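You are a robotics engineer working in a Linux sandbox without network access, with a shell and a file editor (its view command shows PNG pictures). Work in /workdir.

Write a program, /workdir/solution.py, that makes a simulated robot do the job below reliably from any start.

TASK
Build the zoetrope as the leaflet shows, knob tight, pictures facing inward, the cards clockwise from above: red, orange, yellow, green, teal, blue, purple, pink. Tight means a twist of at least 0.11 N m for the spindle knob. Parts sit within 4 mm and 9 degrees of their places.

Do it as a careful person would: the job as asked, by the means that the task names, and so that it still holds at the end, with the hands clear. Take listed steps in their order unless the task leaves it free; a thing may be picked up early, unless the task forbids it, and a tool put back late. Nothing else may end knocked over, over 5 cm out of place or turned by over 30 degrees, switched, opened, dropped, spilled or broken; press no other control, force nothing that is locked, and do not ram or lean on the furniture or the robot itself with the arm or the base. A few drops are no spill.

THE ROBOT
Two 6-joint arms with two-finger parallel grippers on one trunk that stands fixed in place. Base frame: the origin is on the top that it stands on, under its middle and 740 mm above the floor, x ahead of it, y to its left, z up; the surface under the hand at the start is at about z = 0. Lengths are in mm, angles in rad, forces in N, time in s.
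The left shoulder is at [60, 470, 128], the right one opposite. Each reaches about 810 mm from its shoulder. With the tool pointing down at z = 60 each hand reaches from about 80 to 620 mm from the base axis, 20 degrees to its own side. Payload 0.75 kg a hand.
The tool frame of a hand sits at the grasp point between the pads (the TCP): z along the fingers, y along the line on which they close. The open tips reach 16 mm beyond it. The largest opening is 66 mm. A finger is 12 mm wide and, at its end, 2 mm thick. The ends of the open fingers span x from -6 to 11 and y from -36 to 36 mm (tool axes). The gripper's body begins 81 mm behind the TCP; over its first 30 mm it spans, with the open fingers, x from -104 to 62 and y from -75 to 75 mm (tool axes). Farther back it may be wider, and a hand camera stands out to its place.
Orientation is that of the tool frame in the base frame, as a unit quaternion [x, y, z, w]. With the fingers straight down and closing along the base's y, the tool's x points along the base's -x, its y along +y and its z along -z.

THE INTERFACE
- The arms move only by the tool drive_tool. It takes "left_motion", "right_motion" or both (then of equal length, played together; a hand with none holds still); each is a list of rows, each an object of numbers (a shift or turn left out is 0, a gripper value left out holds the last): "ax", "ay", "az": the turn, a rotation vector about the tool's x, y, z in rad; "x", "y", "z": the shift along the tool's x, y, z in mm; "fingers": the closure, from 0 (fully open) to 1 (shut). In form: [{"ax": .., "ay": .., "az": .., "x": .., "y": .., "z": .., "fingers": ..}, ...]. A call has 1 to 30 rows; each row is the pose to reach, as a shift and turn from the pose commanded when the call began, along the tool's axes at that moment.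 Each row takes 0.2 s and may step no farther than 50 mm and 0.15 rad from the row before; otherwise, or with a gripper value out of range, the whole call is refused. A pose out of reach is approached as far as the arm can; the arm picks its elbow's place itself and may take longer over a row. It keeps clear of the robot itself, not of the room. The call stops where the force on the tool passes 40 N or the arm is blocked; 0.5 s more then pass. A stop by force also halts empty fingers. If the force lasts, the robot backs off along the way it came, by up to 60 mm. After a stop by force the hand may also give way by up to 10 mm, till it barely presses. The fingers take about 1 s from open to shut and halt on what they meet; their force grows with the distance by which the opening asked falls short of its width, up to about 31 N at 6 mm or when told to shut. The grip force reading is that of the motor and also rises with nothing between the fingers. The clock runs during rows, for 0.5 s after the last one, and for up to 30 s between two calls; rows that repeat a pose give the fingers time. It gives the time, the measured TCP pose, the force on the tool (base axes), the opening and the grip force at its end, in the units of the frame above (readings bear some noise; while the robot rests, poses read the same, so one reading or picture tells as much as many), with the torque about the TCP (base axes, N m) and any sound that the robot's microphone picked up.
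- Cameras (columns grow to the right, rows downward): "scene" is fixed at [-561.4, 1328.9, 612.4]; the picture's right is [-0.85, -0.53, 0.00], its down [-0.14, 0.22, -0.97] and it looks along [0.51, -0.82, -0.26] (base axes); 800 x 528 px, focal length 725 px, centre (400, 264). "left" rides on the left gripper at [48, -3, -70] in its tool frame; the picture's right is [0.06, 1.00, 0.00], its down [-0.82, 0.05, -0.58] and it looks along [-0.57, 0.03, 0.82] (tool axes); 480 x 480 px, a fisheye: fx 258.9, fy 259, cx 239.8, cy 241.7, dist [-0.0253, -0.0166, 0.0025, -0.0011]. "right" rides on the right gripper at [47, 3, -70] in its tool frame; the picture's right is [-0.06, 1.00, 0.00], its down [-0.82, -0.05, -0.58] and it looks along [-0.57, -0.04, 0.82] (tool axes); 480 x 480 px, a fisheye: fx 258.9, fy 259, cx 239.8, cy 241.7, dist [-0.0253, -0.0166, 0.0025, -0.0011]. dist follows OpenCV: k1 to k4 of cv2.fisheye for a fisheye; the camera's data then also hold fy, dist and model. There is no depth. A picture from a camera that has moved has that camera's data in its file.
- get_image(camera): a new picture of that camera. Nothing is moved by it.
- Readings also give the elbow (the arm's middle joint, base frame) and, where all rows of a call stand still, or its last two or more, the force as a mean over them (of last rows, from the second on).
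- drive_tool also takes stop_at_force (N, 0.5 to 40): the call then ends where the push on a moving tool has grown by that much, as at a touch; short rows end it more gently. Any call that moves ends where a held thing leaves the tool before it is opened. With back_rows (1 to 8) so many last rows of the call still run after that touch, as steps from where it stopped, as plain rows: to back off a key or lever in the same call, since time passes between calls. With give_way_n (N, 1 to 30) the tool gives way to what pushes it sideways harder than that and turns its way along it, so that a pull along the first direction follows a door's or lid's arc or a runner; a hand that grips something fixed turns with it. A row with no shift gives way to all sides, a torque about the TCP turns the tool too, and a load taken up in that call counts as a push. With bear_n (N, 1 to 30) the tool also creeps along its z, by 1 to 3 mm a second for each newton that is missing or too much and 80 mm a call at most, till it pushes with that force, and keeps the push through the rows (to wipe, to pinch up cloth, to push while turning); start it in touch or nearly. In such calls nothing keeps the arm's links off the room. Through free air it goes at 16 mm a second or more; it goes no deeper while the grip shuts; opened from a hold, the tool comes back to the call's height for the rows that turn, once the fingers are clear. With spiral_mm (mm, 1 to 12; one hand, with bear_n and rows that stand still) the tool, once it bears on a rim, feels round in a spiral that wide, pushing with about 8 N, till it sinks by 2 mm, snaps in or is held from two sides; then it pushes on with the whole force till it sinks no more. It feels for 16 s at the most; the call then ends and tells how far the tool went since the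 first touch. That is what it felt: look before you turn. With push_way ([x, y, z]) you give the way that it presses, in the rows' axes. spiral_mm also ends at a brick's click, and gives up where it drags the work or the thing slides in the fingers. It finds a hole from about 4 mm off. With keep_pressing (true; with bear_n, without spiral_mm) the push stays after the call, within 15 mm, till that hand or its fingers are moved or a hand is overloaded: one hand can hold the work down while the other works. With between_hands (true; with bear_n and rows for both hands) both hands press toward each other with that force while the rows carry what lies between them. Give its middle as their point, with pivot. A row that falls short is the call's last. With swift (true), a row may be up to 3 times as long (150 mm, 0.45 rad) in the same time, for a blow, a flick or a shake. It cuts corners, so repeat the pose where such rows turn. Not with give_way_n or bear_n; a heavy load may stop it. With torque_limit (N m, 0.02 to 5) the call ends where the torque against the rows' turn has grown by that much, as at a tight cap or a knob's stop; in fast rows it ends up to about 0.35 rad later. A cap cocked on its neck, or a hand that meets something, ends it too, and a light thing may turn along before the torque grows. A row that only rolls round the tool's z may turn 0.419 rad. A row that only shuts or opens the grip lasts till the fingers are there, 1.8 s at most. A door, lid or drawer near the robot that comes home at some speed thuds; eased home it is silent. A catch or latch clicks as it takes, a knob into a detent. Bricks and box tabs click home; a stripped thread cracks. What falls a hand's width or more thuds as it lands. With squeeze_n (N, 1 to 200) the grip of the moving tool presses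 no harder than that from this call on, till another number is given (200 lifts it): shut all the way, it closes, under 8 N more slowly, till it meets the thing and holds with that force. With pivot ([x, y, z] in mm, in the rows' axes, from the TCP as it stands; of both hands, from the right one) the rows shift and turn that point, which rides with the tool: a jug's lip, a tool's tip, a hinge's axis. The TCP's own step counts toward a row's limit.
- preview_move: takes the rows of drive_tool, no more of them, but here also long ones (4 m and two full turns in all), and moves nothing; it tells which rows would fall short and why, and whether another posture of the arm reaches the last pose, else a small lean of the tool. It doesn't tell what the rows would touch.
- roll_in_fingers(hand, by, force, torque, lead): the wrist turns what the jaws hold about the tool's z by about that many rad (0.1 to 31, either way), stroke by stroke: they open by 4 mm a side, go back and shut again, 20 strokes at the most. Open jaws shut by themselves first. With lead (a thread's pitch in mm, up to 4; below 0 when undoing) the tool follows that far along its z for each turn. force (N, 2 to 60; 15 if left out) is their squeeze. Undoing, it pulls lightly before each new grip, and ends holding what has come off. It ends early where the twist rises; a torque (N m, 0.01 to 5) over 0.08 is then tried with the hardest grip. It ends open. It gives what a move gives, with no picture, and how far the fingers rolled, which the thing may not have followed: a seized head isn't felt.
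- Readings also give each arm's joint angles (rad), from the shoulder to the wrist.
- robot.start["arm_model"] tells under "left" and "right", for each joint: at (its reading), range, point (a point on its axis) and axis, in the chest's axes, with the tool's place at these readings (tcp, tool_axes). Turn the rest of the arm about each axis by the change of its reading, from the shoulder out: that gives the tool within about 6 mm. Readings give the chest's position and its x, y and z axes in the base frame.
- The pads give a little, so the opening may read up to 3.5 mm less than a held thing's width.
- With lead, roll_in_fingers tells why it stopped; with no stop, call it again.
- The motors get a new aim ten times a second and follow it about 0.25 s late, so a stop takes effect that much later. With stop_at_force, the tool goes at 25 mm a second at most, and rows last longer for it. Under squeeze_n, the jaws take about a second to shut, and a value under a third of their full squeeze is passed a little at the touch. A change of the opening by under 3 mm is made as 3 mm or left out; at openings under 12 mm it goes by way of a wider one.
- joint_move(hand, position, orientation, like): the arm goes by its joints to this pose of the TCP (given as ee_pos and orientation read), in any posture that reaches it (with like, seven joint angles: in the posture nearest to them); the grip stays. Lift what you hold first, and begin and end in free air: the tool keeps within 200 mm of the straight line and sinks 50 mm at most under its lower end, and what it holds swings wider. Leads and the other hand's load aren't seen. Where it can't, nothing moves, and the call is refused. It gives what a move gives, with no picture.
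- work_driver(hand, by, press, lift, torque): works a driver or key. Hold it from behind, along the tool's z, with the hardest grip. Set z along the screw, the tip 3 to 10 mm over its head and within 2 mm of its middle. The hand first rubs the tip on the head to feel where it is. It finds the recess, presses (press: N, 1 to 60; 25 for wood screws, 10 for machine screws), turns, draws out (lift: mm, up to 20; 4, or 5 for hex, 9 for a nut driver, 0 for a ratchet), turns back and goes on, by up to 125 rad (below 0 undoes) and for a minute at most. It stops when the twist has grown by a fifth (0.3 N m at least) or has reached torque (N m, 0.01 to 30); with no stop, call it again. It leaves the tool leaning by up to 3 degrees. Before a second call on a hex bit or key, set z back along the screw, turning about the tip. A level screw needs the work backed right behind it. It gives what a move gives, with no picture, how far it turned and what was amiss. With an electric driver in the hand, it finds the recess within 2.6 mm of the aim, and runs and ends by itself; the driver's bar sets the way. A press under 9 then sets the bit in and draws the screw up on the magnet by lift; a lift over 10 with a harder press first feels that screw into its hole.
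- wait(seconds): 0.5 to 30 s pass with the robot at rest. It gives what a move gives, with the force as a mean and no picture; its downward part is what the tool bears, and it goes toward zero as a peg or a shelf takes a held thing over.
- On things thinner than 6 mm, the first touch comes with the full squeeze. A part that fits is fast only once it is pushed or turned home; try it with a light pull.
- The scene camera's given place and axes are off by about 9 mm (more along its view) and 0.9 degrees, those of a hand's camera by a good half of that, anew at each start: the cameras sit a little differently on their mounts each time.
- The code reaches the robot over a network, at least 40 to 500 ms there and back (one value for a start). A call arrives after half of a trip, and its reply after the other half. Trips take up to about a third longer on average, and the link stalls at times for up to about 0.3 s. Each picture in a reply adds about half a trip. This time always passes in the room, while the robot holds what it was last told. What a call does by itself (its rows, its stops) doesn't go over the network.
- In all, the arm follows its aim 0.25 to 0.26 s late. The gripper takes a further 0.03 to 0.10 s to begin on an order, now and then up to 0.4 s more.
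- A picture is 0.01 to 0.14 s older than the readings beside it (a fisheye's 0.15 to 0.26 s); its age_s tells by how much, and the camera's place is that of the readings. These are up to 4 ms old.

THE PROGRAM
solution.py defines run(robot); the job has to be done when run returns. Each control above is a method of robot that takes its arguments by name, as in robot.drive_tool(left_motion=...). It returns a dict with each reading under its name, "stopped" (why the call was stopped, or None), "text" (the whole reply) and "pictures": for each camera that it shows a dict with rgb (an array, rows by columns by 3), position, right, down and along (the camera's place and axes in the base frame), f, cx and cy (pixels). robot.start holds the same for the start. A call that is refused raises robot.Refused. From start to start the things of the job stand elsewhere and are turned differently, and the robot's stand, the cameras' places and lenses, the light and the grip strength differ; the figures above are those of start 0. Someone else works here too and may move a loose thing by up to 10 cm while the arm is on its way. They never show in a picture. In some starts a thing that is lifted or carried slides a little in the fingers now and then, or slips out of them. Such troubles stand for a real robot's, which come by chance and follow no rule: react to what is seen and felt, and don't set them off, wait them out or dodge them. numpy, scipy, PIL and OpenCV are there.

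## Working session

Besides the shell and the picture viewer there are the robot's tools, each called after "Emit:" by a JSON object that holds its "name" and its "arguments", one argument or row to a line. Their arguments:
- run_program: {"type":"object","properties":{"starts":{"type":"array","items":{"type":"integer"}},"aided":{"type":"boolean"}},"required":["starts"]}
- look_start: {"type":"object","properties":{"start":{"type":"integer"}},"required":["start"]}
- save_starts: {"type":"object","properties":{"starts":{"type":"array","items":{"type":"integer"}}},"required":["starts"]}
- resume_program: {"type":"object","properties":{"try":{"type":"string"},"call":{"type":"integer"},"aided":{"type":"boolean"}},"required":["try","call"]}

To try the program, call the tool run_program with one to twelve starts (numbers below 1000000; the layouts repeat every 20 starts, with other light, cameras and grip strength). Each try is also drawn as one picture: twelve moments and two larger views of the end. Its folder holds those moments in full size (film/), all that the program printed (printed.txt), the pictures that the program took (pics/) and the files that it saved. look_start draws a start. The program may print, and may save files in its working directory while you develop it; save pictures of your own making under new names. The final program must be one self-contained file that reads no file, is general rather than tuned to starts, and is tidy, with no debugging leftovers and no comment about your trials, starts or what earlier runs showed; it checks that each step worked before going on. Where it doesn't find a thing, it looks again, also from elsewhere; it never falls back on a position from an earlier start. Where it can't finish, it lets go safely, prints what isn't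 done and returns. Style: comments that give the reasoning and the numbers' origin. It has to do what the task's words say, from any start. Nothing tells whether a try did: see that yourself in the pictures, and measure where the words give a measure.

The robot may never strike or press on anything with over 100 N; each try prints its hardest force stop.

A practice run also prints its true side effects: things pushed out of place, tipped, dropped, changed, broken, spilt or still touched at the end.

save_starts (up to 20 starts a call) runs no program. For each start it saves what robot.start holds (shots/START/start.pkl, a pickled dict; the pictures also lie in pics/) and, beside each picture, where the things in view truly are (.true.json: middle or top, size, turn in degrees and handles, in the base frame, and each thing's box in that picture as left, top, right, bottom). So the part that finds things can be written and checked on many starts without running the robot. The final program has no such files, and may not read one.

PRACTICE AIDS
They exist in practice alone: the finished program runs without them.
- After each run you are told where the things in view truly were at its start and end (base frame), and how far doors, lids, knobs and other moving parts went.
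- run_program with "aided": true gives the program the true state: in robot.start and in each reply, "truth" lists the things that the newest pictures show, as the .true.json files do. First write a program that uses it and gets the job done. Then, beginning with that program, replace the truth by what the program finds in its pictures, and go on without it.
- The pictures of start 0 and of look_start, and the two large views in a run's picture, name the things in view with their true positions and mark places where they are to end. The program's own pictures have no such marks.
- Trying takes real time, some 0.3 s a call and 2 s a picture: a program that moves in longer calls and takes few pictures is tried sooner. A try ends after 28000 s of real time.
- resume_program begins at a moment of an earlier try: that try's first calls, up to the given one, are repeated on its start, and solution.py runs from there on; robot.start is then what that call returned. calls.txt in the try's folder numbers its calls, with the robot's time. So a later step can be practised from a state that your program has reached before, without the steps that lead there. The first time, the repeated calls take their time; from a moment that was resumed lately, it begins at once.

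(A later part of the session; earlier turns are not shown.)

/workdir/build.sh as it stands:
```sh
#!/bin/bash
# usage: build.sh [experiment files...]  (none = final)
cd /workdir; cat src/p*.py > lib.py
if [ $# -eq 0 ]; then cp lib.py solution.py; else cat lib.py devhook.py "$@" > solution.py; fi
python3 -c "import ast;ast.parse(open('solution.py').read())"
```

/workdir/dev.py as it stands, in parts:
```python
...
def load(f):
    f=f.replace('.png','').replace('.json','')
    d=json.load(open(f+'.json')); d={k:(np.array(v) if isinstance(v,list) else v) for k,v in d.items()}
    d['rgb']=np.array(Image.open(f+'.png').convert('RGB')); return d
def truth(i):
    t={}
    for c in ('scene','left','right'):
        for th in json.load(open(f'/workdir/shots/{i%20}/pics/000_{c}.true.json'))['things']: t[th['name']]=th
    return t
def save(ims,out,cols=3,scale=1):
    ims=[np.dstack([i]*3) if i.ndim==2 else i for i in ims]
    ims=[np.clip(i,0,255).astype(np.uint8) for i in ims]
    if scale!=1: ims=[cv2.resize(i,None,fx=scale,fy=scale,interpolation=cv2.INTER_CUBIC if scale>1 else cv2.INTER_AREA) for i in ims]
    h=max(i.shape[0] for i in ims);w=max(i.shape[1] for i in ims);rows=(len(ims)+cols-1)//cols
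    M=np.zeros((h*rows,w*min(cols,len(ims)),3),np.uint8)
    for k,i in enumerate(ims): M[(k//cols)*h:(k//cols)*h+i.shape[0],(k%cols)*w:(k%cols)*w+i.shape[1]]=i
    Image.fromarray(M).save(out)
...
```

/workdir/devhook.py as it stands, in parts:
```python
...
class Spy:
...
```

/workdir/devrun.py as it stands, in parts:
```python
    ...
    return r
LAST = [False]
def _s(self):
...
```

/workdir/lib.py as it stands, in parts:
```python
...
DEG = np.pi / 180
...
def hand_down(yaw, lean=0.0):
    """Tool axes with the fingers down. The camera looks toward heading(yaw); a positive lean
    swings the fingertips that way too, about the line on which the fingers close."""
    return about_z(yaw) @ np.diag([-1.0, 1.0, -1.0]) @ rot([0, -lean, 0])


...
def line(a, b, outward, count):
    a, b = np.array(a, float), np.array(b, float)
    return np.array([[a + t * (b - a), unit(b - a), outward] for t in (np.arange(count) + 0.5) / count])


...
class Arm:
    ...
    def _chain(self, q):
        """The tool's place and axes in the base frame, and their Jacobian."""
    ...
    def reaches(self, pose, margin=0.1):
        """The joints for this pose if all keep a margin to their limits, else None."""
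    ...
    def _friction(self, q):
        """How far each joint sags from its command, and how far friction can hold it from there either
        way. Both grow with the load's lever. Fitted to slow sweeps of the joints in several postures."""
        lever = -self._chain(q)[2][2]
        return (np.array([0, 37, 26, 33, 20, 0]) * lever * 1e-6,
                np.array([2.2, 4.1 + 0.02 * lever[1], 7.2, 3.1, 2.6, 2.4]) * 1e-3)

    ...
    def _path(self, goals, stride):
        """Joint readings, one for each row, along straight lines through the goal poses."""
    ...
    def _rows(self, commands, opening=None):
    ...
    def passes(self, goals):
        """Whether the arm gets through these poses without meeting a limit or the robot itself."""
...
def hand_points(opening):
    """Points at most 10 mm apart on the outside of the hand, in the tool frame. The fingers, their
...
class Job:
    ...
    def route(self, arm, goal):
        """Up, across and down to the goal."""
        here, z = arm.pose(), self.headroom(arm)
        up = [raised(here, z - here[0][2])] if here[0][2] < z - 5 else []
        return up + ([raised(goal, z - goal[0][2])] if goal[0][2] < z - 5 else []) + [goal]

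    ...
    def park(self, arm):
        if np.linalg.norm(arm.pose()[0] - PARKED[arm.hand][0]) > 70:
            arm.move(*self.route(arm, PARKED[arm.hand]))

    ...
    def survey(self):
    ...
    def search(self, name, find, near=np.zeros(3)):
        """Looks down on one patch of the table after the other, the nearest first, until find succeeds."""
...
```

Emit:
{"name": "run_program", "arguments": {
  "starts": [0,6,12,10],
  "aided": true
}}

```text
start 0: the program ran to its end; ended at 0 s after 0 calls; force stops 0; side effects: none; picture: runs/025_start0/film.png
truly, at the start (base frame, mm): bearing collar middle [252.0, -110.0, 15.0], turned 69.0 degrees; slotted turntable middle [285.0, 259.0, 22.0], turned 104.0 degrees; red picture card middle [433.0, 161.0, 49.0], turned -90.0 degrees; orange picture card middle [348.0, -199.0, 49.0], turned -90.0 degrees; yellow picture card middle [433.0, -184.0, 49.0], turned -90.0 degrees; green picture card middle [433.0, 91.0, 49.0], turned -90.0 degrees; teal picture card middle [348.0, -284.0, 49.0], turned -90.0 degrees; blue picture card middle [433.0, -324.0, 49.0], turned -90.0 degrees; purple picture card middle [433.0, 231.0, 49.0], turned -90.0 degrees; pink picture card middle [433.0, -254.0, 49.0], turned -90.0 degrees; spindle stand middle [358.0, -49.0, 45.0], turned -90.0 degrees; zoetrope kit board middle [348.0, -49.0, 13.0], turned -90.0 degrees; zoetrope leaflet middle [627.0, -104.0, 133.0], turned -84.0 degrees
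truly, at the end (base frame, mm): bearing collar middle [252.0, -110.0, 15.0], turned 69.0 degrees; slotted turntable middle [285.0, 259.0, 22.0], turned 104.0 degrees; red picture card middle [433.0, 161.0, 49.0], turned -90.0 degrees; orange picture card middle [348.0, -199.0, 49.0], turned -90.0 degrees; yellow picture card middle [433.0, -184.0, 49.0], turned -90.0 degrees; green picture card middle [433.0, 91.0, 49.0], turned -90.0 degrees; teal picture card middle [348.0, -284.0, 49.0], turned -90.0 degrees; blue picture card middle [433.0, -324.0, 49.0], turned -90.0 degrees; purple picture card middle [433.0, 231.0, 49.0], turned -90.0 degrees; pink picture card middle [433.0, -254.0, 49.0], turned -90.0 degrees; spindle stand middle [358.0, -49.0, 45.0], turned -90.0 degrees; zoetrope kit board middle [348.0, -49.0, 13.0], turned -90.0 degrees; zoetrope leaflet middle [627.0, -104.0, 133.0], turned -84.0 degrees
Traceback (most recent call last):
  File "solution.py", line 1781, in run
    try: _run(j.robot)
         ~~~~^^^^^^^^^
  File "solution.py", line 1638, in run
    job.work()
    ~~~~~~~~^^
  File "solution.py", line 1770, in _w
    try: _work(self)
         ~~~~~^^^^^^
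  File "solution.py", line 1611, in work
    for name, step in self.steps():
                      ~~~~~~~~~~^^
  File "solution.py", line 1762, in _s
    for name, step in _steps(self):
                      ^^^^^^
NameError: name '_steps' is not defined

start 6: the program ran to its end; ended at 0 s after 0 calls; force stops 0; side effects: none; picture: runs/025_start6/film.png
truly, at the start (base frame, mm): bearing collar middle [222.0, -131.0, 15.0], turned 47.0 degrees; slotted turntable middle [252.0, 188.0, 22.0], turned 120.0 degrees; red picture card middle [433.0, 161.0, 49.0], turned -90.0 degrees; orange picture card middle [348.0, -199.0, 49.0], turned -90.0 degrees; yellow picture card middle [433.0, -184.0, 49.0], turned -90.0 degrees; green picture card middle [433.0, 91.0, 49.0], turned -90.0 degrees; teal picture card middle [348.0, -284.0, 49.0], turned -90.0 degrees; blue picture card middle [433.0, -324.0, 49.0], turned -90.0 degrees; purple picture card middle [433.0, 231.0, 49.0], turned -90.0 degrees; pink picture card middle [433.0, -254.0, 49.0], turned -90.0 degrees; spindle knob middle [212.0, 7.0, 11.0], turned 74.0 degrees; spindle stand middle [358.0, -49.0, 45.0], turned -90.0 degrees; zoetrope kit board middle [348.0, -49.0, 13.0], turned -90.0 degrees; zoetrope leaflet middle [633.0, 58.0, 133.0], turned -89.0 degrees
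truly, at the end (base frame, mm): bearing collar middle [222.0, -131.0, 15.0], turned 47.0 degrees; slotted turntable middle [252.0, 188.0, 22.0], turned 120.0 degrees; red picture card middle [433.0, 161.0, 49.0], turned -90.0 degrees; orange picture card middle [348.0, -199.0, 49.0], turned -90.0 degrees; yellow picture card middle [433.0, -184.0, 49.0], turned -90.0 degrees; green picture card middle [433.0, 91.0, 49.0], turned -90.0 degrees; teal picture card middle [348.0, -284.0, 49.0], turned -90.0 degrees; blue picture card middle [433.0, -324.0, 49.0], turned -90.0 degrees; purple picture card middle [433.0, 231.0, 49.0], turned -90.0 degrees; pink picture card middle [433.0, -254.0, 49.0], turned -90.0 degrees; spindle knob middle [212.0, 7.0, 11.0], turned 74.0 degrees; spindle stand middle [358.0, -49.0, 45.0], turned -90.0 degrees; zoetrope kit board middle [348.0, -49.0, 13.0], turned -90.0 degrees; zoetrope leaflet middle [633.0, 58.0, 133.0], turned -89.0 degrees
Traceback (most recent call last):
  File "solution.py", line 1781, in run
    try: _run(j.robot)
         ~~~~^^^^^^^^^
  File "solution.py", line 1638, in run
    job.work()
    ~~~~~~~~^^
  File "solution.py", line 1770, in _w
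    try: _work(self)
         ~~~~~^^^^^^
  File "solution.py", line 1611, in work
    for name, step in self.steps():
                      ~~~~~~~~~~^^
  File "solution.py", line 1762, in _s
    for name, step in _steps(self):
                      ^^^^^^
NameError: name '_steps' is not defined

start 12: the program ran to its end; ended at 0 s after 0 calls; force stops 0; side effects: none; picture: runs/025_start12/film.png
truly, at the start (base frame, mm): bearing collar middle [137.0, -70.0, 8.0], turned 68.0 degrees; slotted turntable middle [320.0, 271.0, 22.0], turned -171.0 degrees; red picture card middle [433.0, 161.0, 49.0], turned -90.0 degrees; orange picture card middle [348.0, -199.0, 49.0], turned -90.0 degrees; yellow picture card middle [433.0, -184.0, 49.0], turned -90.0 degrees; green picture card middle [433.0, 91.0, 49.0], turned -90.0 degrees; teal picture card middle [348.0, -284.0, 49.0], turned -90.0 degrees; blue picture card middle [433.0, -324.0, 49.0], turned -90.0 degrees; purple picture card middle [433.0, 231.0, 49.0], turned -90.0 degrees; pink picture card middle [433.0, -254.0, 49.0], turned -90.0 degrees; spindle knob middle [280.0, -53.0, 14.0], turned 98.0 degrees; spindle stand middle [358.0, -49.0, 45.0], turned -90.0 degrees; zoetrope kit board middle [348.0, -49.0, 13.0], turned -90.0 degrees; zoetrope leaflet middle [639.0, -21.0, 133.0], turned -98.0 degrees
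truly, at the end (base frame, mm): bearing collar middle [137.0, -70.0, 8.0], turned 68.0 degrees; slotted turntable middle [320.0, 271.0, 22.0], turned -171.0 degrees; red picture card middle [433.0, 161.0, 49.0], turned -90.0 degrees; orange picture card middle [348.0, -199.0, 49.0], turned -90.0 degrees; yellow picture card middle [433.0, -184.0, 49.0], turned -90.0 degrees; green picture card middle [433.0, 91.0, 49.0], turned -90.0 degrees; teal picture card middle [348.0, -284.0, 49.0], turned -90.0 degrees; blue picture card middle [433.0, -324.0, 49.0], turned -90.0 degrees; purple picture card middle [433.0, 231.0, 49.0], turned -90.0 degrees; pink picture card middle [433.0, -254.0, 49.0], turned -90.0 degrees; spindle knob middle [280.0, -53.0, 14.0], turned 98.0 degrees; spindle stand middle [358.0, -49.0, 45.0], turned -90.0 degrees; zoetrope kit board middle [348.0, -49.0, 13.0], turned -90.0 degrees; zoetrope leaflet middle [639.0, -21.0, 133.0], turned -98.0 degrees
Traceback (most recent call last):
  File "solution.py", line 1781, in run
    try: _run(j.robot)
         ~~~~^^^^^^^^^
  File "solution.py", line 1638, in run
    job.work()
    ~~~~~~~~^^
  File "solution.py", line 1770, in _w
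    try: _work(self)
         ~~~~~^^^^^^
  File "solution.py", line 1611, in work
    for name, step in self.steps():
                      ~~~~~~~~~~^^
  File "solution.py", line 1762, in _s
    for name, step in _steps(self):
                      ^^^^^^
NameError: name '_steps' is not defined

start 10: the program ran to its end; ended at 0 s after 0 calls; force stops 0; side effects: none; picture: runs/025_start10/film.png
truly, at the start (base frame, mm): bearing collar middle [247.0, -83.0, 15.0], turned -99.0 degrees; slotted turntable middle [311.0, 263.0, 22.0], turned 111.0 degrees; red picture card middle [433.0, 161.0, 49.0], turned -90.0 degrees; orange picture card middle [348.0, -199.0, 49.0], turned -90.0 degrees; yellow picture card middle [433.0, -184.0, 49.0], turned -90.0 degrees; green picture card middle [433.0, 91.0, 49.0], turned -90.0 degrees; teal picture card middle [348.0, -284.0, 49.0], turned -90.0 degrees; blue picture card middle [433.0, -324.0, 49.0], turned -90.0 degrees; purple picture card middle [433.0, 231.0, 49.0], turned -90.0 degrees; pink picture card middle [433.0, -254.0, 49.0], turned -90.0 degrees; spindle knob middle [436.0, -395.0, 11.0], turned -144.0 degrees; spindle stand middle [358.0, -49.0, 45.0], turned -90.0 degrees; zoetrope kit board middle [348.0, -49.0, 13.0], turned -90.0 degrees; zoetrope leaflet middle [632.0, 3.0, 133.0], turned -85.0 degrees
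truly, at the end (base frame, mm): bearing collar middle [247.0, -83.0, 15.0], turned -99.0 degrees; slotted turntable middle [311.0, 263.0, 22.0], turned 111.0 degrees; red picture card middle [433.0, 161.0, 49.0], turned -90.0 degrees; orange picture card middle [348.0, -199.0, 49.0], turned -90.0 degrees; yellow picture card middle [433.0, -184.0, 49.0], turned -90.0 degrees; green picture card middle [433.0, 91.0, 49.0], turned -90.0 degrees; teal picture card middle [348.0, -284.0, 49.0], turned -90.0 degrees; blue picture card middle [433.0, -324.0, 49.0], turned -90.0 degrees; purple picture card middle [433.0, 231.0, 49.0], turned -90.0 degrees; pink picture card middle [433.0, -254.0, 49.0], turned -90.0 degrees; spindle knob middle [436.0, -395.0, 11.0], turned -144.0 degrees; spindle stand middle [358.0, -49.0, 45.0], turned -90.0 degrees; zoetrope kit board middle [348.0, -49.0, 13.0], turned -90.0 degrees; zoetrope leaflet middle [632.0, 3.0, 133.0], turned -85.0 degrees
Traceback (most recent call last):
  File "solution.py", line 1781, in run
    try: _run(j.robot)
         ~~~~^^^^^^^^^
  File "solution.py", line 1638, in run
    job.work()
    ~~~~~~~~^^
  File "solution.py", line 1770, in _w
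    try: _work(self)
         ~~~~~^^^^^^
  File "solution.py", line 1611, in work
    for name, step in self.steps():
                      ~~~~~~~~~~^^
  File "solution.py", line 1762, in _s
    for name, step in _steps(self):
                      ^^^^^^
NameError: name '_steps' is not defined
```

```bash
cd /workdir && sed -i 's/^LAST = \[False\]/LAST = [False]; _steps = Job.steps/' devrun.py && cat > names.py <<'EOF'
import ast,sys,builtins,symtable
src=open(sys.argv[1]).read(); top=symtable.symtable(src,'x','exec')
defined={s.get_name() for s in top.get_symbols() if s.is_assigned() or s.is_imported() or s.is_namespace()}|set(dir(builtins))
used=set()
def walk(t):
    for s in t.get_symbols():
        if s.is_referenced() and (s.is_global() or t is top):
            used.add(s.get_name())
            if s.get_name() not in defined: print('UNDEFINED',s.get_name(),'in',t.get_name())
        if t is not top and t.get_type()=='function' and s.is_local() and not s.is_referenced() and not s.is_parameter() and s.get_name() not in('_',) and not s.get_name().startswith('.'):
            if not any(s.get_name() in [x.get_name() for x in c.get_symbols()] for c in t.get_children()): print('unused local',s.get_name(),'in',t.get_name())
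    for c in t.get_children(): walk(c)
walk(top)
if len(sys.argv)>2:
    print('unused globals',[n for n in defined-set(dir(builtins))-used])
    tree=ast.parse(src); attrs={n.attr for n in ast.walk(tree) if isinstance(n,ast.Attribute) and isinstance(n.ctx,ast.Load)}
    print('unused methods',[f.name for c in tree.body if isinstance(c,ast.ClassDef) for f in c.body if isinstance(f,ast.FunctionDef) and f.name not in attrs and f.name!='__init__'])
    meth={f.name for c in tree.body if isinstance(c,ast.ClassDef) for f in c.body if isinstance(f,ast.FunctionDef)}|{n.attr for n in ast.walk(tree) if isinstance(n,ast.Attribute) and isinstance(n.ctx,ast.Store)}
    print('unknown attrs',{n.attr for n in ast.walk(tree) if isinstance(n,ast.Attribute) and isinstance(n.value,ast.Name) and n.value.id in('self','arm','view','job') and n.attr not in meth})
EOF
echo 'python3 names.py solution.py | grep UNDEF' >> build.sh; ./build.sh devrun.py; python3 names.py lib.py all
```

```text
unused local p in residuals
unused local R in residuals
unused local slot in turntable_edges
unused local side in stand_edges
unused local low in panel_edges
unused local outside in tipped
unused local first in find_part
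unused local mouth in stands_there
unused local patch in search
unused local edges in height_on_spindle
unused local view in check_ring
unused globals ['TAB_HALF', 'run']
unused methods []
unknown attrs set()
```

Emit:
{"name": "run_program", "arguments": {
  "starts": [0,6,12,10],
  "aided": true
}}

```text
start 0: the program ran to its end; ended at 1177 s after 708 calls; force stops 0; side effects: none; picture: runs/026_start0/film.png
truly, at the start (base frame, mm): bearing collar middle [252.0, -110.0, 15.0], turned 69.0 degrees; slotted turntable middle [285.0, 259.0, 22.0], turned 104.0 degrees; red picture card middle [433.0, 161.0, 49.0], turned -90.0 degrees; orange picture card middle [348.0, -199.0, 49.0], turned -90.0 degrees; yellow picture card middle [433.0, -184.0, 49.0], turned -90.0 degrees; green picture card middle [433.0, 91.0, 49.0], turned -90.0 degrees; teal picture card middle [348.0, -284.0, 49.0], turned -90.0 degrees; blue picture card middle [433.0, -324.0, 49.0], turned -90.0 degrees; purple picture card middle [433.0, 231.0, 49.0], turned -90.0 degrees; pink picture card middle [433.0, -254.0, 49.0], turned -90.0 degrees; spindle stand middle [358.0, -49.0, 45.0], turned -90.0 degrees; zoetrope kit board middle [348.0, -49.0, 13.0], turned -90.0 degrees; zoetrope leaflet middle [627.0, -104.0, 133.0], turned -84.0 degrees
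truly, at the end (base frame, mm): slotted turntable middle [358.0, -49.0, 56.0], turned -46.0 degrees; red picture card middle [356.0, -111.0, 81.0], turned 179.0 degrees; orange picture card middle [313.0, -92.0, 81.0], turned 134.0 degrees; yellow picture card middle [296.0, -48.0, 81.0], turned 89.0 degrees; green picture card middle [315.0, -5.0, 81.0], turned 44.0 degrees; teal picture card middle [359.0, 13.0, 81.0], turned -1.0 degrees; blue picture card middle [402.0, -6.0, 81.0], turned -46.0 degrees; purple picture card middle [420.0, -50.0, 81.0], turned -91.0 degrees; spindle knob middle [358.0, -49.0, 79.0], turned -109.0 degrees; spindle stand middle [358.0, -49.0, 45.0], turned -90.0 degrees; zoetrope kit board middle [348.0, -49.0, 13.0], turned -90.0 degrees
The zoetrope is built.

start 6: the program ran to its end; ended at 1080 s after 810 calls; force stops 0; side effects: none; picture: runs/026_start6/film.png
truly, at the start (base frame, mm): bearing collar middle [222.0, -131.0, 15.0], turned 47.0 degrees; slotted turntable middle [252.0, 188.0, 22.0], turned 120.0 degrees; red picture card middle [433.0, 161.0, 49.0], turned -90.0 degrees; orange picture card middle [348.0, -199.0, 49.0], turned -90.0 degrees; yellow picture card middle [433.0, -184.0, 49.0], turned -90.0 degrees; green picture card middle [433.0, 91.0, 49.0], turned -90.0 degrees; teal picture card middle [348.0, -284.0, 49.0], turned -90.0 degrees; blue picture card middle [433.0, -324.0, 49.0], turned -90.0 degrees; purple picture card middle [433.0, 231.0, 49.0], turned -90.0 degrees; pink picture card middle [433.0, -254.0, 49.0], turned -90.0 degrees; spindle knob middle [212.0, 7.0, 11.0], turned 74.0 degrees; spindle stand middle [358.0, -49.0, 45.0], turned -90.0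 degrees; zoetrope kit board middle [348.0, -49.0, 13.0], turned -90.0 degrees; zoetrope leaflet middle [633.0, 58.0, 133.0], turned -89.0 degrees
truly, at the end (base frame, mm): slotted turntable middle [358.0, -49.0, 56.0], turned 0.0 degrees; red picture card middle [358.0, -111.0, 81.0], turned -180.0 degrees; orange picture card middle [314.0, -92.0, 81.0], turned 134.0 degrees; yellow picture card middle [296.0, -49.0, 81.0], turned 90.0 degrees; green picture card middle [314.0, -5.0, 81.0], turned 45.0 degrees; teal picture card middle [358.0, 13.0, 81.0], turned 0.0 degrees; blue picture card middle [402.0, -5.0, 81.0], turned -46.0 degrees; purple picture card middle [420.0, -49.0, 81.0], turned -91.0 degrees; pink picture card middle [401.0, -93.0, 81.0], turned -136.0 degrees; spindle knob middle [358.0, -49.0, 79.0], turned -111.0 degrees; spindle stand middle [358.0, -49.0, 45.0], turned -90.0 degrees; zoetrope kit board middle [348.0, -49.0, 13.0], turned -90.0 degrees
The zoetrope is built.

start 12: the program ran to its end; ended at 265 s after 504 calls; force stops 0; side effects: none; picture: runs/026_start12/film.png
truly, at the start (base frame, mm): bearing collar middle [137.0, -70.0, 8.0], turned 68.0 degrees; slotted turntable middle [320.0, 271.0, 22.0], turned -171.0 degrees; red picture card middle [433.0, 161.0, 49.0], turned -90.0 degrees; orange picture card middle [348.0, -199.0, 49.0], turned -90.0 degrees; yellow picture card middle [433.0, -184.0, 49.0], turned -90.0 degrees; green picture card middle [433.0, 91.0, 49.0], turned -90.0 degrees; teal picture card middle [348.0, -284.0, 49.0], turned -90.0 degrees; blue picture card middle [433.0, -324.0, 49.0], turned -90.0 degrees; purple picture card middle [433.0, 231.0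, 49.0], turned -90.0 degrees; pink picture card middle [433.0, -254.0, 49.0], turned -90.0 degrees; spindle knob middle [280.0, -53.0, 14.0], turned 98.0 degrees; spindle stand middle [358.0, -49.0, 45.0], turned -90.0 degrees; zoetrope kit board middle [348.0, -49.0, 13.0], turned -90.0 degrees; zoetrope leaflet middle [639.0, -21.0, 133.0], turned -98.0 degrees
truly, at the end (base frame, mm): bearing collar middle [137.0, -70.0, 8.0], turned 68.0 degrees; slotted turntable middle [320.0, 271.0, 22.0], turned -171.0 degrees; red picture card middle [433.0, 161.0, 49.0], turned -90.0 degrees; orange picture card middle [348.0, -199.0, 49.0], turned -90.0 degrees; yellow picture card middle [433.0, -184.0, 49.0], turned -90.0 degrees; green picture card middle [433.0, 91.0, 49.0], turned -90.0 degrees; teal picture card middle [348.0, -284.0, 49.0], turned -90.0 degrees; blue picture card middle [433.0, -324.0, 49.0], turned -90.0 degrees; purple picture card middle [433.0, 231.0, 49.0], turned -90.0 degrees; pink picture card middle [433.0, -254.0, 49.0], turned -90.0 degrees; spindle knob middle [280.0, -53.0, 14.0], turned 98.0 degrees; spindle stand middle [358.0, -49.0, 45.0], turned -90.0 degrees; zoetrope kit board middle [348.0, -49.0, 13.0], turned -90.0 degrees
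Stopped: no way of the hands leads there. Not done: collar, room for the turntable, turntable, knob, red card, orange card, yellow card, green card, teal card, blue card, purple card, pink card

start 10: the program ran to its end; ended at 1375 s after 796 calls; force stops 0; side effects: none; picture: runs/026_start10/film.png
truly, at the start (base frame, mm): bearing collar middle [247.0, -83.0, 15.0], turned -99.0 degrees; slotted turntable middle [311.0, 263.0, 22.0], turned 111.0 degrees; red picture card middle [433.0, 161.0, 49.0], turned -90.0 degrees; orange picture card middle [348.0, -199.0, 49.0], turned -90.0 degrees; yellow picture card middle [433.0, -184.0, 49.0], turned -90.0 degrees; green picture card middle [433.0, 91.0, 49.0], turned -90.0 degrees; teal picture card middle [348.0, -284.0, 49.0], turned -90.0 degrees; blue picture card middle [433.0, -324.0, 49.0], turned -90.0 degrees; purple picture card middle [433.0, 231.0, 49.0], turned -90.0 degrees; pink picture card middle [433.0, -254.0, 49.0], turned -90.0 degrees; spindle knob middle [436.0, -395.0, 11.0], turned -144.0 degrees; spindle stand middle [358.0, -49.0, 45.0], turned -90.0 degrees; zoetrope kit board middle [348.0, -49.0, 13.0], turned -90.0 degrees; zoetrope leaflet middle [632.0, 3.0, 133.0], turned -85.0 degrees
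truly, at the end (base frame, mm): slotted turntable middle [357.0, -49.0, 56.0], turned -46.0 degrees; red picture card middle [356.0, -111.0, 81.0], turned 179.0 degrees; orange picture card middle [313.0, -92.0, 81.0], turned 134.0 degrees; yellow picture card middle [295.0, -48.0, 81.0], turned 89.0 degrees; green picture card middle [314.0, -5.0, 81.0], turned 44.0 degrees; teal picture card middle [358.0, 13.0, 81.0], turned -2.0 degrees; blue picture card middle [402.0, -6.0, 81.0], turned -45.0 degrees; purple picture card middle [419.0, -50.0, 81.0], turned -91.0 degrees; pink picture card middle [400.0, -94.0, 81.0], turned -136.0 degrees; spindle knob middle [357.0, -49.0, 79.0], turned -162.0 degrees; zoetrope kit board middle [348.0, -49.0, 13.0], turned -90.0 degrees
The zoetrope is built.
```

```bash
cd /workdir; python3 sm.py 026; sed -n 1,60p runs/026_start12/log.txt | cut -c1-220 | uniq -c; cat mock.py
```

```text
026_start0  708 1176.8 184 | unloc 1 | ring no 0 | tw .04 .13 .12 .14 .17 .19 .19 | knob -110 -109 | cards 0/0 0/0 0/0 -0/0 0/0 -0/0 0/0 0/0
026_start6  810 1079.9 207 | unloc 0 | ring no 0 | tw .03 .10 .14 .17 .18 .16 .16 .21 | knob -111 -111 | cards 0/0 -0/0 0/0 0/0 0/0 0/0 0/0 -0/0
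     ['the green card has missed its slot'] []
026_start10  796 1374.8 204 | unloc 4 | ring no 0 | tw .04 .13 .14 .16 .18 .16 .18 .20 | knob -162 -162 | cards 0/0 -0/0 0/0 -0/0 0/0 0/0 0/0 0/0
026_start12  504 264.5 7 | unloc 0 | ring no 0 | tw  | knob 98 | cards 
     ['no way of the hands leads there', 'no way of the hands leads there', 'no way of the hands leads there', 'no way of the hands leads there', 'no way of the hands leads there', 'no way of the hands leads there'] []
      1 CHECKPOINT survey call 0 t 0.0
      1 KNOB T:[-68.  -4.  14.] y98 t0
      1 survey  [call 0 t 0]
      1   move left ([-20. 170. 190.] R[  0.   0. -40.])  err [-0.3  0.7 -0.3]
      1   move left ([-50. 210. 200.] R[ 0.  0. -0.])  err [ 0.4 -0.7 -0. ]
      1   move left ([-70. 320. 200.] R[  0.   0. -60.])  err [-0.1 -1.6  1.5]
      1   move right ([ 100. -230.  200.] R[ 0.  0. -0.])  err [-0.7 -0.8  0.7]
      1   move right ([ -70. -205.  200.] R[ 0.  0. -0.])  err [-0.8  0.1  1.1]
      1   move right ([-110.  -90.  200.] R[  0.   0. -90.])  err [ 0.1 -0.4 -1. ]
      1   move right ([  0. -40. 180.] R[ 0.  0. 50.])  err [-0.4 -0.1 -1.4]
      1 CHECKPOINT collar call 23 t 37.9
      1 KNOB T:[-68.  -4.  14.] y98 t0
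      1 mount collar [call 23 t 38]
      1   pick collar [call 23 t 38]
      1       passes (([-219.   -13.7  123. ] R[-0. -0. 75.]) ([-219.   -13.7   19.4] R[-0. -0. 75.])) -> False 
      1       passes (([-219.   -13.7  123. ] R[ 0.  0. 75.]) ([-219.   -13.7   19.4] R[ 0.  0. 75.])) -> False 
      1       passes (([-219.6  -13.6  123. ] R[-0. -0. 90.]) ([-219.6  -13.6   19.4] R[-0. -0. 90.])) -> False 
      1       passes (([-219.6  -13.6  123. ] R[ 0.  0. 90.]) ([-219.6  -13.6   19.4] R[ 0.  0. 90.])) -> False 
      1       passes (([-218.4  -14.   123. ] R[-0. -0. 60.]) ([-218.4  -14.    19.4] R[-0. -0. 60.])) -> False 
      1       passes (([-218.4  -14.   123. ] R[ 0.  0. 60.]) ([-218.4  -14.    19.4] R[ 0.  0. 60.])) -> False 
      1       passes (([-220.2  -13.7  123. ] R[  0.  -0. 105.]) ([-220.2  -13.7   19.4] R[  0.  -0. 105.])) -> False 
      1       passes (([-220.2  -13.7  123. ] R[  0.   0. 105.]) ([-220.2  -13.7   19.4] R[  0.   0. 105.])) -> False 
      1       passes (([-217.9  -14.4  123. ] R[-0. -0. 45.]) ([-217.9  -14.4   19.4] R[-0. -0. 45.])) -> False 
      1       passes (([-217.9  -14.4  123. ] R[ 0.  0. 45.]) ([-217.9  -14.4   19.4] R[ 0.  0. 45.])) -> False 
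      1       passes (([-220.8  -13.9  123. ] R[  0.  -0. 120.]) ([-220.8  -13.9   19.4] R[  0.  -0. 120.])) -> False 
      1       passes (([-220.8  -13.9  123. ] R[  0.   0. 120.]) ([-220.8  -13.9   19.4] R[  0.   0. 120.])) -> False 
      1       passes (([-217.4  -14.9  123. ] R[-0. -0. 30.]) ([-217.4  -14.9   19.4] R[-0. -0. 30.])) -> False 
      1       passes (([-217.4  -14.9  123. ] R[ 0.  0. 30.]) ([-217.4  -14.9   19.4] R[ 0.  0. 30.])) -> False 
      1       passes (([-221.3  -14.3  123. ] R[  0.   0. 135.]) ([-221.3  -14.3   19.4] R[  0.   0. 135.])) -> False 
      1       passes (([-221.3  -14.3  123. ] R[ -0.   0. 135.]) ([-221.3  -14.3   19.4] R[ -0.   0. 135.])) -> False 
      1       passes (([-218.8  -13.   123. ] R[-1.  -3.9 75. ]) ([-218.8  -13.    19.2] R[-1.  -3.9 75. ])) -> False 
      1       passes (([-219.2  -14.5  123. ] R[ 1.   3.9 75. ]) ([-219.2  -14.5   19.5] R[ 1.   3.9 75. ])) -> False 
      1       passes (([-219.6  -12.9  123. ] R[-0. -4. 90.]) ([-219.6  -12.9   19.2] R[-0. -4. 90.])) -> False 
      1       passes (([-217.2  -15.5  123. ] R[-0. -0. 15.]) ([-217.2  -15.5   19.4] R[-0. -0. 15.])) -> False 
      1       passes (([-217.2  -15.5  123. ] R[ 0.  0. 15.]) ([-217.2  -15.5   19.4] R[ 0.  0. 15.])) -> False 
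      1       passes (([-219.6  -14.4  123. ] R[ 0.  4. 90.]) ([-219.6  -14.4   19.5] R[ 0.  4. 90.])) -> False 
      1       passes (([-221.7  -14.8  123. ] R[  0.   0. 150.]) ([-221.7  -14.8   19.4] R[  0.   0. 150.])) -> False 
      1       passes (([-221.7  -14.8  123. ] R[ -0.   0. 150.]) ([-221.7  -14.8   19.4] R[ -0.   0. 150.])) -> False 
      1       passes (([-218.   -13.3  123. ] R[-2.  -3.5 60. ]) ([-218.   -13.3   19.2] R[-2.  -3.5 60. ])) -> False 
      1       passes (([-218.8  -14.7  123. ] R[ 2.   3.5 60. ]) ([-218.8  -14.7   19.5] R[ 2.   3.5 60. ])) -> False 
      1       passes (([-220.5  -12.9  123. ] R[  1.   -3.9 105. ]) ([-220.5  -12.9   19.2] R[  1.   -3.9 105. ])) -> False 
      1       passes (([-217.1  -16.1  123. ] R[-0.  0. -0.]) ([-217.1  -16.1   19.4] R[-0.  0. -0.])) -> False 
      1       passes (([-217.1  -16.1  123. ] R[ 0.  0. -0.]) ([-217.1  -16.1   19.4] R[ 0.  0. -0.])) -> False 
      1       passes (([-220.   -14.5  123. ] R[ -1.    3.9 105. ]) ([-220.   -14.5   19.5] R[ -1.    3.9 105. ])) -> False 
      1       passes (([-221.9  -15.3  123. ] R[  0.   0. 165.]) ([-221.9  -15.3   19.4] R[  0.   0. 165.])) -> False 
      1       passes (([-221.9  -15.3  123. ] R[ -0.   0. 165.]) ([-221.9  -15.3   19.4] R[ -0.   0. 165.])) -> False 
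      1       passes (([-217.3  -13.8  123. ] R[-2.8 -2.8 45. ]) ([-217.3  -13.8   19.2] R[-2.8 -2.8 45. ])) -> False 
      1       passes (([-221.3  -13.2  123. ] R[  2.   -3.5 120. ]) ([-221.3  -13.2   19.2] R[  2.   -3.5 120. ])) -> False 
      1       passes (([-218.4  -14.9  123. ] R[ 2.8  2.8 45. ]) ([-218.4  -14.9   19.5] R[ 2.8  2.8 45. ])) -> False 
      1       passes (([-217.1  -16.7  123. ] R[ -0.   0. -15.]) ([-217.1  -16.7   19.4] R[ -0.   0. -15.])) -> False 
      1       passes (([-217.1  -16.7  123. ] R[  0.   0. -15.]) ([-217.1  -16.7   19.4] R[  0.   0. -15.])) -> False 
      1       passes (([-220.4  -14.6  123. ] R[ -2.    3.5 120. ]) ([-220.4  -14.6   19.5] R[ -2.    3.5 120. ])) -> False 
      1       passes (([-216.7  -14.5  123. ] R[-3.5 -2.  30. ]) ([-216.7  -14.5   19.2] R[-3.5 -2.  30. ])) -> False 
      1       passes (([-222.   -15.9  123. ] R[  0.   0. 180.]) ([-222.   -15.9   19.4] R[  0.   0. 180.])) -> False 
      1       passes (([-222.   -15.9  123. ] R[ -0.   0. 180.]) ([-222.   -15.9   19.4] R[ -0.   0. 180.])) -> False 
      1       passes (([-221.9  -13.7  123. ] R[  2.8  -2.8 135. ]) ([-221.9  -13.7   19.2] R[  2.8  -2.8 135. ])) -> False 
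      1       passes (([-218.2  -15.3  123. ] R[ 3.5  2.  30. ]) ([-218.2  -15.3   19.5] R[ 3.5  2.  30. ])) -> False 
      1       passes (([-217.4  -17.3  123. ] R[ -0.   0. -30.]) ([-217.4  -17.3   19.4] R[ -0.   0. -30.])) -> False 
      1       passes (([-217.4  -17.3  123. ] R[  0.   0. -30.]) ([-217.4  -17.3   19.4] R[  0.   0. -30.])) -> False 
      1       passes (([-220.7  -14.9  123. ] R[ -2.8   2.8 135. ]) ([-220.7  -14.9   19.5] R[ -2.8   2.8 135. ])) -> False 
from lib import *
import pickle
class R0:
    def __init__(s,i=1): s.start=pickle.load(open(f'/workdir/shots/{i}/start.pkl','rb'))
def job(i=1):
    j=Job(R0(i)); j.left.calibration.x[:2]=(-298 if i in(2,16,18) else -348,49); return j
```

```bash
cd /workdir; grep -n "passes\|choose_grasp" runs/022_start12/log.txt | cut -c1-170 | sed -n '1,3p;$p' ; grep -c passes runs/022_start12/log.txt;  grep -n -B1 "choose_grasp" runs/022_start12/log.txt | cut -c1-170 | head; for r in runs/026_start{0,6,10}; do echo $r; grep "choose_grasp\|set_down" $r/log.txt | cut -c1-150; grep -c "passes.*False" $r/log.txt; done; ls runs/026_start12; sed -n 24,28p runs/026_start12/calls.txt | cut -c1-300; python3 - <<'EOF'
import json
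from dev import *
for i in range(20):
    t=truth(i); print(i,[ (n.split()[-1],[round(x) for x in t[n]['centre']]) for n in ('bearing collar','spindle knob','slotted turntable') if n in t])
EOF
```

```text
15:      passes (([-219.   -13.7  123. ] R[ 0.  0. 75.]) ([-219.   -13.7   19.3] R[ 0.  0. 75.])) -> False 
16:      passes (([-219.7  -13.6  123. ] R[ 0.  0. 90.]) ([-219.7  -13.6   19.3] R[ 0.  0. 90.])) -> False 
17:      passes (([-218.4  -14.   123. ] R[ 0.  0. 60.]) ([-218.4  -14.    19.3] R[ 0.  0. 60.])) -> False 
471:  choose_grasp knob -> (right ([-68.   -3.9  25. ] R[ 0.  0. -0.])) 
77
45-      passes (([-219.4  -16.7  123. ] R[ -3.8  14.3 105. ]) ([-219.4  -16.7   19.6] R[ -3.8  14.3 105. ])) -> True 
46:    choose_grasp collar -> (right ([-210.6  -21.4   19.6] R[ -3.8  14.3 105. ])) 
--
90-    passes (([-77.6  -2.2 123. ] R[ 0.  0. -0.]) ([-77.6  -2.2  25. ] R[ 0.  0. -0.])) -> True 
91:  choose_grasp knob -> (right ([-67.8  -4.1  25. ] R[ 0.  0. -0.])) 
--
106-    passes (([-77.7  -2.1 123. ] R[ 0.  0. -0.]) ([-77.7  -2.1  25. ] R[ 0.  0. -0.])) -> True 
107:  choose_grasp knob -> (right ([-67.9  -4.1  25. ] R[ 0.  0. -0.])) 
--
122-    passes (([-77.7  -2.1 123. ] R[ 0.  0. -0.]) ([-77.7  -2.1  25. ] R[ 0.  0. -0.])) -> True 
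runs/026_start0
    choose_grasp collar -> (right ([-94.8 -59.   26.4] R[-0. -0. 60.])) 
    choose_grasp turntable -> (left ([-63.5 309.3  39.1] R[ 10.5 -10.5 -45. ])) 
    choose_grasp knob -> (right ([ 121.1 -353.    21.6] R[  0.   30.8 -90. ])) 
0
runs/026_start6
    choose_grasp collar -> (right ([-124.7  -80.    26.5] R[-0. -0. 60.])) 
    choose_grasp turntable -> (left ([-96.4 238.5  38.9] R[  7.4 -12.8 -60. ])) 
    choose_grasp knob -> (right ([-134.9   57.3   23.4] R[ 0.  0. -0.])) 
  set_down right [call 122 t 143]
    choose_grasp knob -> (right ([ -74.  -101.5   25. ] R[ 0.  0. 30.])) 
15
runs/026_start10
    choose_grasp collar -> (right ([-99.7 -32.   26.4] R[-0. -0. 60.])) 
    choose_grasp turntable -> (left ([-37.4 313.3  38.5] R[ 10.5 -10.5 -45. ])) 
    choose_grasp knob -> (right ([  88.3 -352.5   20.4] R[ 0.  38.1 90. ])) 
6
calls.txt
ck_collar.pkl
ck_survey.pkl
film
film.png
log.txt
pics
printed.txt
solution.py
views.pkl
24 47.6 s preview_move
25 48.0 s preview_move
26 48.4 s preview_move
27 49.0 s preview_move
28 49.4 s preview_move
0 [('collar', [252, -110, 15]), ('turntable', [285, 259, 22])]
1 [('collar', [135, -113, 8]), ('knob', [275, -103, 14]), ('turntable', [264, 150, 22])]
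2 [('collar', [209, -67, 15]), ('knob', [173, -219, 14]), ('turntable', [250, 272, 22])]
3 [('collar', [149, -152, 8]), ('knob', [381, -384, 14]), ('turntable', [296, 233, 22])]
4 [('collar', [211, -168, 13]), ('knob', [475, -325, 14]), ('turntable', [306, 122, 22])]
5 [('collar', [162, -183, 8]), ('knob', [273, -118, 14]), ('turntable', [261, 179, 22])]
6 [('collar', [222, -131, 15]), ('knob', [212, 7, 11]), ('turntable', [252, 188, 22])]
7 [('collar', [144, -52, 8]), ('knob', [271, -193, 14]), ('turntable', [245, 132, 22])]
8 [('collar', [157, -163, 8]), ('knob', [476, -203, 14]), ('turntable', [269, 170, 22])]
9 [('collar', [267, -125, 15]), ('knob', [369, -336, 14]), ('turntable', [316, 120, 22])]
10 [('collar', [247, -83, 15]), ('knob', [436, -395, 11]), ('turntable', [311, 263, 22])]
11 [('collar', [225, -174, 15]), ('knob', [311, -176, 14]), ('turntable', [309, 198, 22])]
12 [('collar', [137, -70, 8]), ('knob', [280, -53, 14]), ('turntable', [320, 271, 22])]
13 [('collar', [129, -139, 8]), ('knob', [282, -26, 14]), ('turntable', [286, 173, 22])]
14 [('collar', [209, -167, 12]), ('knob', [297, -241, 14]), ('turntable', [275, 151, 22])]
15 [('collar', [166, -84, 8]), ('knob', [291, -345, 14]), ('turntable', [256, 165, 22])]
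16 [('collar', [182, -133, 15]), ('knob', [414, -133, 14]), ('turntable', [256, 266, 22])]
17 [('collar', [153, -94, 8]), ('knob', [236, 25, 14]), ('turntable', [244, 163, 22])]
18 [('collar', [110, -82, 8]), ('knob', [218, 54, 14]), ('turntable', [230, 240, 22])]
19 [('collar', [168, -106, 8]), ('knob', [477, -140, 14]), ('turntable', [327, 136, 22])]
```

View /workdir/shots/12/pics/000_scene.png

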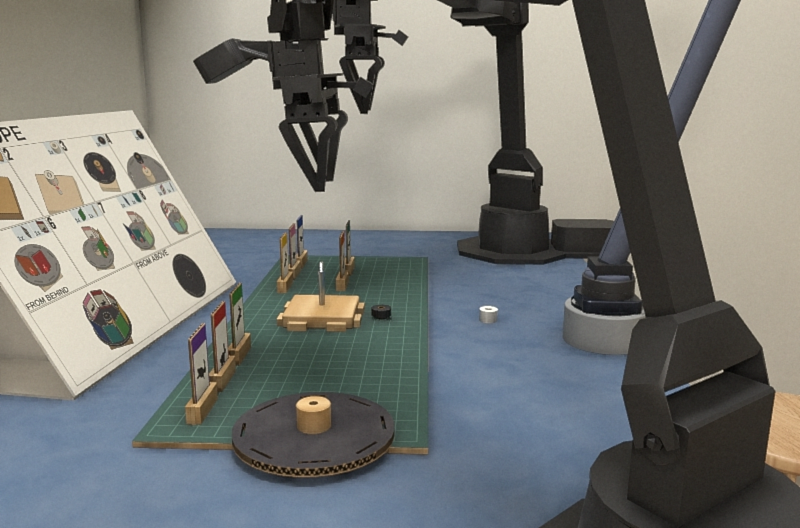

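```bash
cd /workdir && cat > e_mast.py <<'EOF'
def run(robot):
    sp = Spy(robot); sp.o = np.r_[sp.truth['zoetrope kit board']['centre'][:2], 0]
    global log
    log = lambda *a: None
    j = Job(sp); j.survey(); j.park(j.left); j.park(j.right)
    rng = np.random.default_rng(1); out = []; shown = set()
    for arm in (j.right, j.left):
        while sum(o[0] == arm.hand for o in out) < (500 if arm is j.right else 150):
            r, a = rng.uniform(115, 215), rng.uniform(-70, 25) * DEG * (1 if arm is j.right else -1)
            p = np.array([r * np.cos(a), r * np.sin(a), rng.choice([20., 20, 20, 60, 125])]) - sp.o
            pose = (p, hand_down(rng.uniform(-np.pi, np.pi), rng.choice([0, 0, 15, -15, 25, -25, 35]) * DEG))
            q = arm.reaches(pose, .18)
            if q is None: continue
            try:
                path = np.array(arm._path(j.route(arm, pose), 60.0))
            except Trouble: continue
            rows = arm._rows([q - arm._friction(q)[0] for q in path[::-1][::len(path) // 30 + 1][::-1]])
            try: t = robot.preview_move(**{arm.hand + '_motion': rows})['text']
            except robot.Refused: continue
            c = q - arm._friction(q)[0]
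            out.append((arm.hand, p + sp.o, pose[1], c, arm._chain(c)[:2], len(rows), t))
            k = ''.join(ch for ch in t if not ch.isdigit())[:200]
            if k not in shown and len(shown) < 4: shown.add(k); print(t[:500])
    pickle.dump(out, open('mast.pkl', 'wb'))
EOF
./build.sh e_mast.py
```

```text
UNDEFINED log in call
UNDEFINED log in checkpoint
```

Emit:
{"name": "run_program", "arguments": {
  "starts": [18],
  "aided": true
}}

```text
start 18: the program ran to its end; ended at 165 s after 674 calls; force stops 0; side effects: none; picture: runs/027_start18/film.png
truly, at the start (base frame, mm): bearing collar middle [110.0, -82.0, 8.0], turned 85.0 degrees; slotted turntable middle [230.0, 240.0, 22.0], turned 72.0 degrees; red picture card middle [383.0, 161.0, 49.0], turned -90.0 degrees; orange picture card middle [298.0, -199.0, 49.0], turned -90.0 degrees; yellow picture card middle [383.0, -184.0, 49.0], turned -90.0 degrees; green picture card middle [383.0, 91.0, 49.0], turned -90.0 degrees; teal picture card middle [298.0, -284.0, 49.0], turned -90.0 degrees; blue picture card middle [383.0, -324.0, 49.0], turned -90.0 degrees; purple picture card middle [383.0, 231.0, 49.0], turned -90.0 degrees; pink picture card middle [383.0, -254.0, 49.0], turned -90.0 degrees; spindle knob middle [218.0, 54.0, 14.0], turned -87.0 degrees; spindle stand middle [308.0, -49.0, 45.0], turned -90.0 degrees; zoetrope kit board middle [298.0, -49.0, 13.0], turned -90.0 degrees; zoetrope leaflet middle [565.0, 61.0, 133.0], turned -88.0 degrees
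truly, at the end (base frame, mm): bearing collar middle [110.0, -82.0, 8.0], turned 85.0 degrees; slotted turntable middle [230.0, 240.0, 22.0], turned 72.0 degrees; red picture card middle [383.0, 161.0, 49.0], turned -90.0 degrees; orange picture card middle [298.0, -199.0, 49.0], turned -90.0 degrees; yellow picture card middle [383.0, -184.0, 49.0], turned -90.0 degrees; green picture card middle [383.0, 91.0, 49.0], turned -90.0 degrees; teal picture card middle [298.0, -284.0, 49.0], turned -90.0 degrees; blue picture card middle [383.0, -324.0, 49.0], turned -90.0 degrees; purple picture card middle [383.0, 231.0, 49.0], turned -90.0 degrees; pink picture card middle [383.0, -254.0, 49.0], turned -90.0 degrees; spindle knob middle [218.0, 54.0, 14.0], turned -87.0 degrees; spindle stand middle [308.0, -49.0, 45.0], turned -90.0 degrees; zoetrope kit board middle [298.0, -49.0, 13.0], turned -90.0 degrees; zoetrope leaflet middle [565.0, 61.0, 133.0], turned -88.0 degrees
right hand would fall short: row 13, 14, 15, 16 (row 13: the arm would meet the robot's body; short by 18.0 mm and 0.105 rad; no clear posture reaches the last pose from here; it does with the tool turned by [0.087, 0.244, 0.0] rad about the base axes)
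every row is in reach
right hand would fall short: row 7, 8, 9, 10, 11, 12, 13, 14 (row 7: the arm would meet the robot's body; short by 9.0 mm and 0.017 rad; no clear posture reaches the last pose from here; it does with the tool turned by [-0.244, 0.454, -0.07] rad about the base axes)
right hand would fall short: row 12, 13, 14, 15, 16, 17, 18 (row 12: the arm would meet the robot's body; short by 8.0 mm and 0.07 rad; no clear posture reaches the last pose from here; it does with the tool turned by [0.035, 0.262, 0.0] rad about the base axes)
```

```bash
cd /workdir && cat > t33.py <<'EOF'
from lib import *
import pickle,re
from scipy.optimize import minimize
D=pickle.load(open('runs/027_start18/mast.pkl','rb'))
X=[];Y=[];Hn=[]
for hand,p,R,c,(pc,Rc),n,t in D:
    m=re.search(r'row ([\d, ]+) \(',t); rows=[int(x) for x in m.group(1).split(',')] if m else []
    if rows and n not in rows: continue   # only on the way
    X.append((pc,Rc)); Y.append(not rows); Hn.append(hand)
Y=np.array(Y); print(len(D),len(Y),Y.mean())
P_=np.array([x[0] for x in X]); R_=np.array([x[1] for x in X])
own=hand_points(40)
W=P_[:,None]+own@R_.transpose(0,2,1)
def dist(W,rf,hf,rm,slope):
    r=np.hypot(W[...,0],W[...,1]); foot=np.hypot(np.maximum(r-rf,0),np.maximum(W[...,2]-hf,0))
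    rod=np.hypot(W[...,0]+slope*(W[...,2]-100),W[...,1])-rm
    return np.minimum(foot,rod).min(1)
def err(d):
    o=np.argsort(d); y=Y[o]; e=np.cumsum(y)+ (~y).sum()-np.cumsum(~y); k=e.argmin(); return e[k],d[o][k]
print('axis only',err(np.hypot(W[...,0],W[...,1]).min(1)))
for z in (-20,-40,-60,-81,-100,-130): 
    c=P_+R_[:,:,2]*z
    print(z,[err(np.hypot(*(c+R_[:,:,0]*x)[:,:2].T)) for x in (-20,-10,0,10)])
best=min((err(dist(W,rf,hf,rm,s)),rf,hf,rm,s) for rf in (40,55,70,85) for hf in (60,90,120,150,200) for rm in (0,20,40) for s in (0,.3))
print(best)
EOF
python3 t33.py
```

```text
650 643 0.39968895800933124
axis only (np.int64(144), np.float64(92.27457291868976))
-20 [(np.int64(191), np.float64(172.45769663560253)), (np.int64(178), np.float64(173.56864688523288)), (np.int64(176), np.float64(174.22756399394348)), (np.int64(179), np.float64(177.5936333427617))]
-40 [(np.int64(169), np.float64(172.7650134435452)), (np.int64(158), np.float64(176.1158012509221)), (np.int64(156), np.float64(184.16211988086715)), (np.int64(157), np.float64(180.9603226603634))]
-60 [(np.int64(156), np.float64(174.7018336603759)), (np.int64(142), np.float64(179.95290979620228)), (np.int64(141), np.float64(182.03699870033157)), (np.int64(142), np.float64(182.86661863576632))]
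-81 [(np.int64(142), np.float64(175.4573888018724)), (np.int64(126), np.float64(182.62093687723888)), (np.int64(124), np.float64(176.72468004016727)), (np.int64(129), np.float64(174.9208501450515))]
-100 [(np.int64(129), np.float64(183.0659545220067)), (np.int64(116), np.float64(181.0575577552387)), (np.int64(113), np.float64(175.78899847621048)), (np.int64(114), np.float64(177.154116662333))]
-130 [(np.int64(114), np.float64(179.93654783658735)), (np.int64(100), np.float64(175.36548959816045)), (np.int64(95), np.float64(175.451437215982)), (np.int64(99), np.float64(180.79972389462773))]
((np.int64(133), np.float64(70.54524186094649)), 40, 60, 20, 0)
```

```bash
cd /workdir && cat >> t33.py <<'EOF'
from scipy.optimize import differential_evolution
def model(x):
    cx,slope=x[:2]; d=[]
    for k in range(3):
        s=x[2+4*k:6+4*k]; c=P_+R_@np.array([s[0],0,s[1]]); 
        d.append(np.hypot(np.hypot(c[:,0]-cx+slope*(c[:,2]-100),c[:,1]),np.maximum(c[:,2]-s[3],0))-s[2])
    return np.min(d,0)
def loss(x): d=model(x); return np.logaddexp(0,-np.where(Y,d,-d)/5).sum()
r=differential_evolution(loss,[(-60,60),(-.5,.5)]+[(-130,90),(-260,20),(60,220),(50,600)]*3,seed=1,maxiter=250,popsize=12,tol=1e-3)
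print(r.x.round(2),r.fun,((model(r.x)>0)!=Y).sum())
for h in ('left','right'): m=np.array(Hn)==h; print(h,m.sum(),((model(r.x)>0)!=Y)[m].sum())
EOF
python3 t33.py | tail -4
```

```text
  2.0070e+01 -1.5209e+02  2.1608e+02  1.0672e+02 -1.4030e+01 -1.6418e+02
  2.2000e+02  2.9223e+02] 190.77138256946193 61
left 150 13
right 493 48
```

```bash
cd /workdir && cat > t34.py <<'EOF'
exec(open('t33.py').read().split("own=hand_points")[0])
from PIL import Image
ims=[]
wrist=P_-186*R_[:,:,2]
for name,C in (('wrist',wrist),('z-130',P_-130*R_[:,:,2]),('tcp',P_)):
    im=np.full((620,480,3),255,np.uint8)
    for c,R,y,h,p in zip(C,R_,Y,Hn,P_):
        if h!='right' or p[2]>70: continue
        u=np.array([20+1.5*c[0],160-1.5*c[1]]); col=(0,150,0) if y else (220,0,0)
        cv2.circle(im,tuple(u.astype(int)),2,col,-1); e=u+9*np.array([R[0,0],-R[1,0]]); cv2.line(im,tuple(u.astype(int)),tuple(e.astype(int)),col,1,cv2.LINE_AA)
    for r in (100,150,200,250): cv2.circle(im,(20,160),int(r*1.5),(180,180,180),1)
    cv2.putText(im,name,(5,15),0,.5,(0,0,0)); ims.append(im)
Image.fromarray(np.hstack(ims[:2])).save('v/a.png')
EOF
python3 t34.py
```

```text
650 643 0.39968895800933124
```

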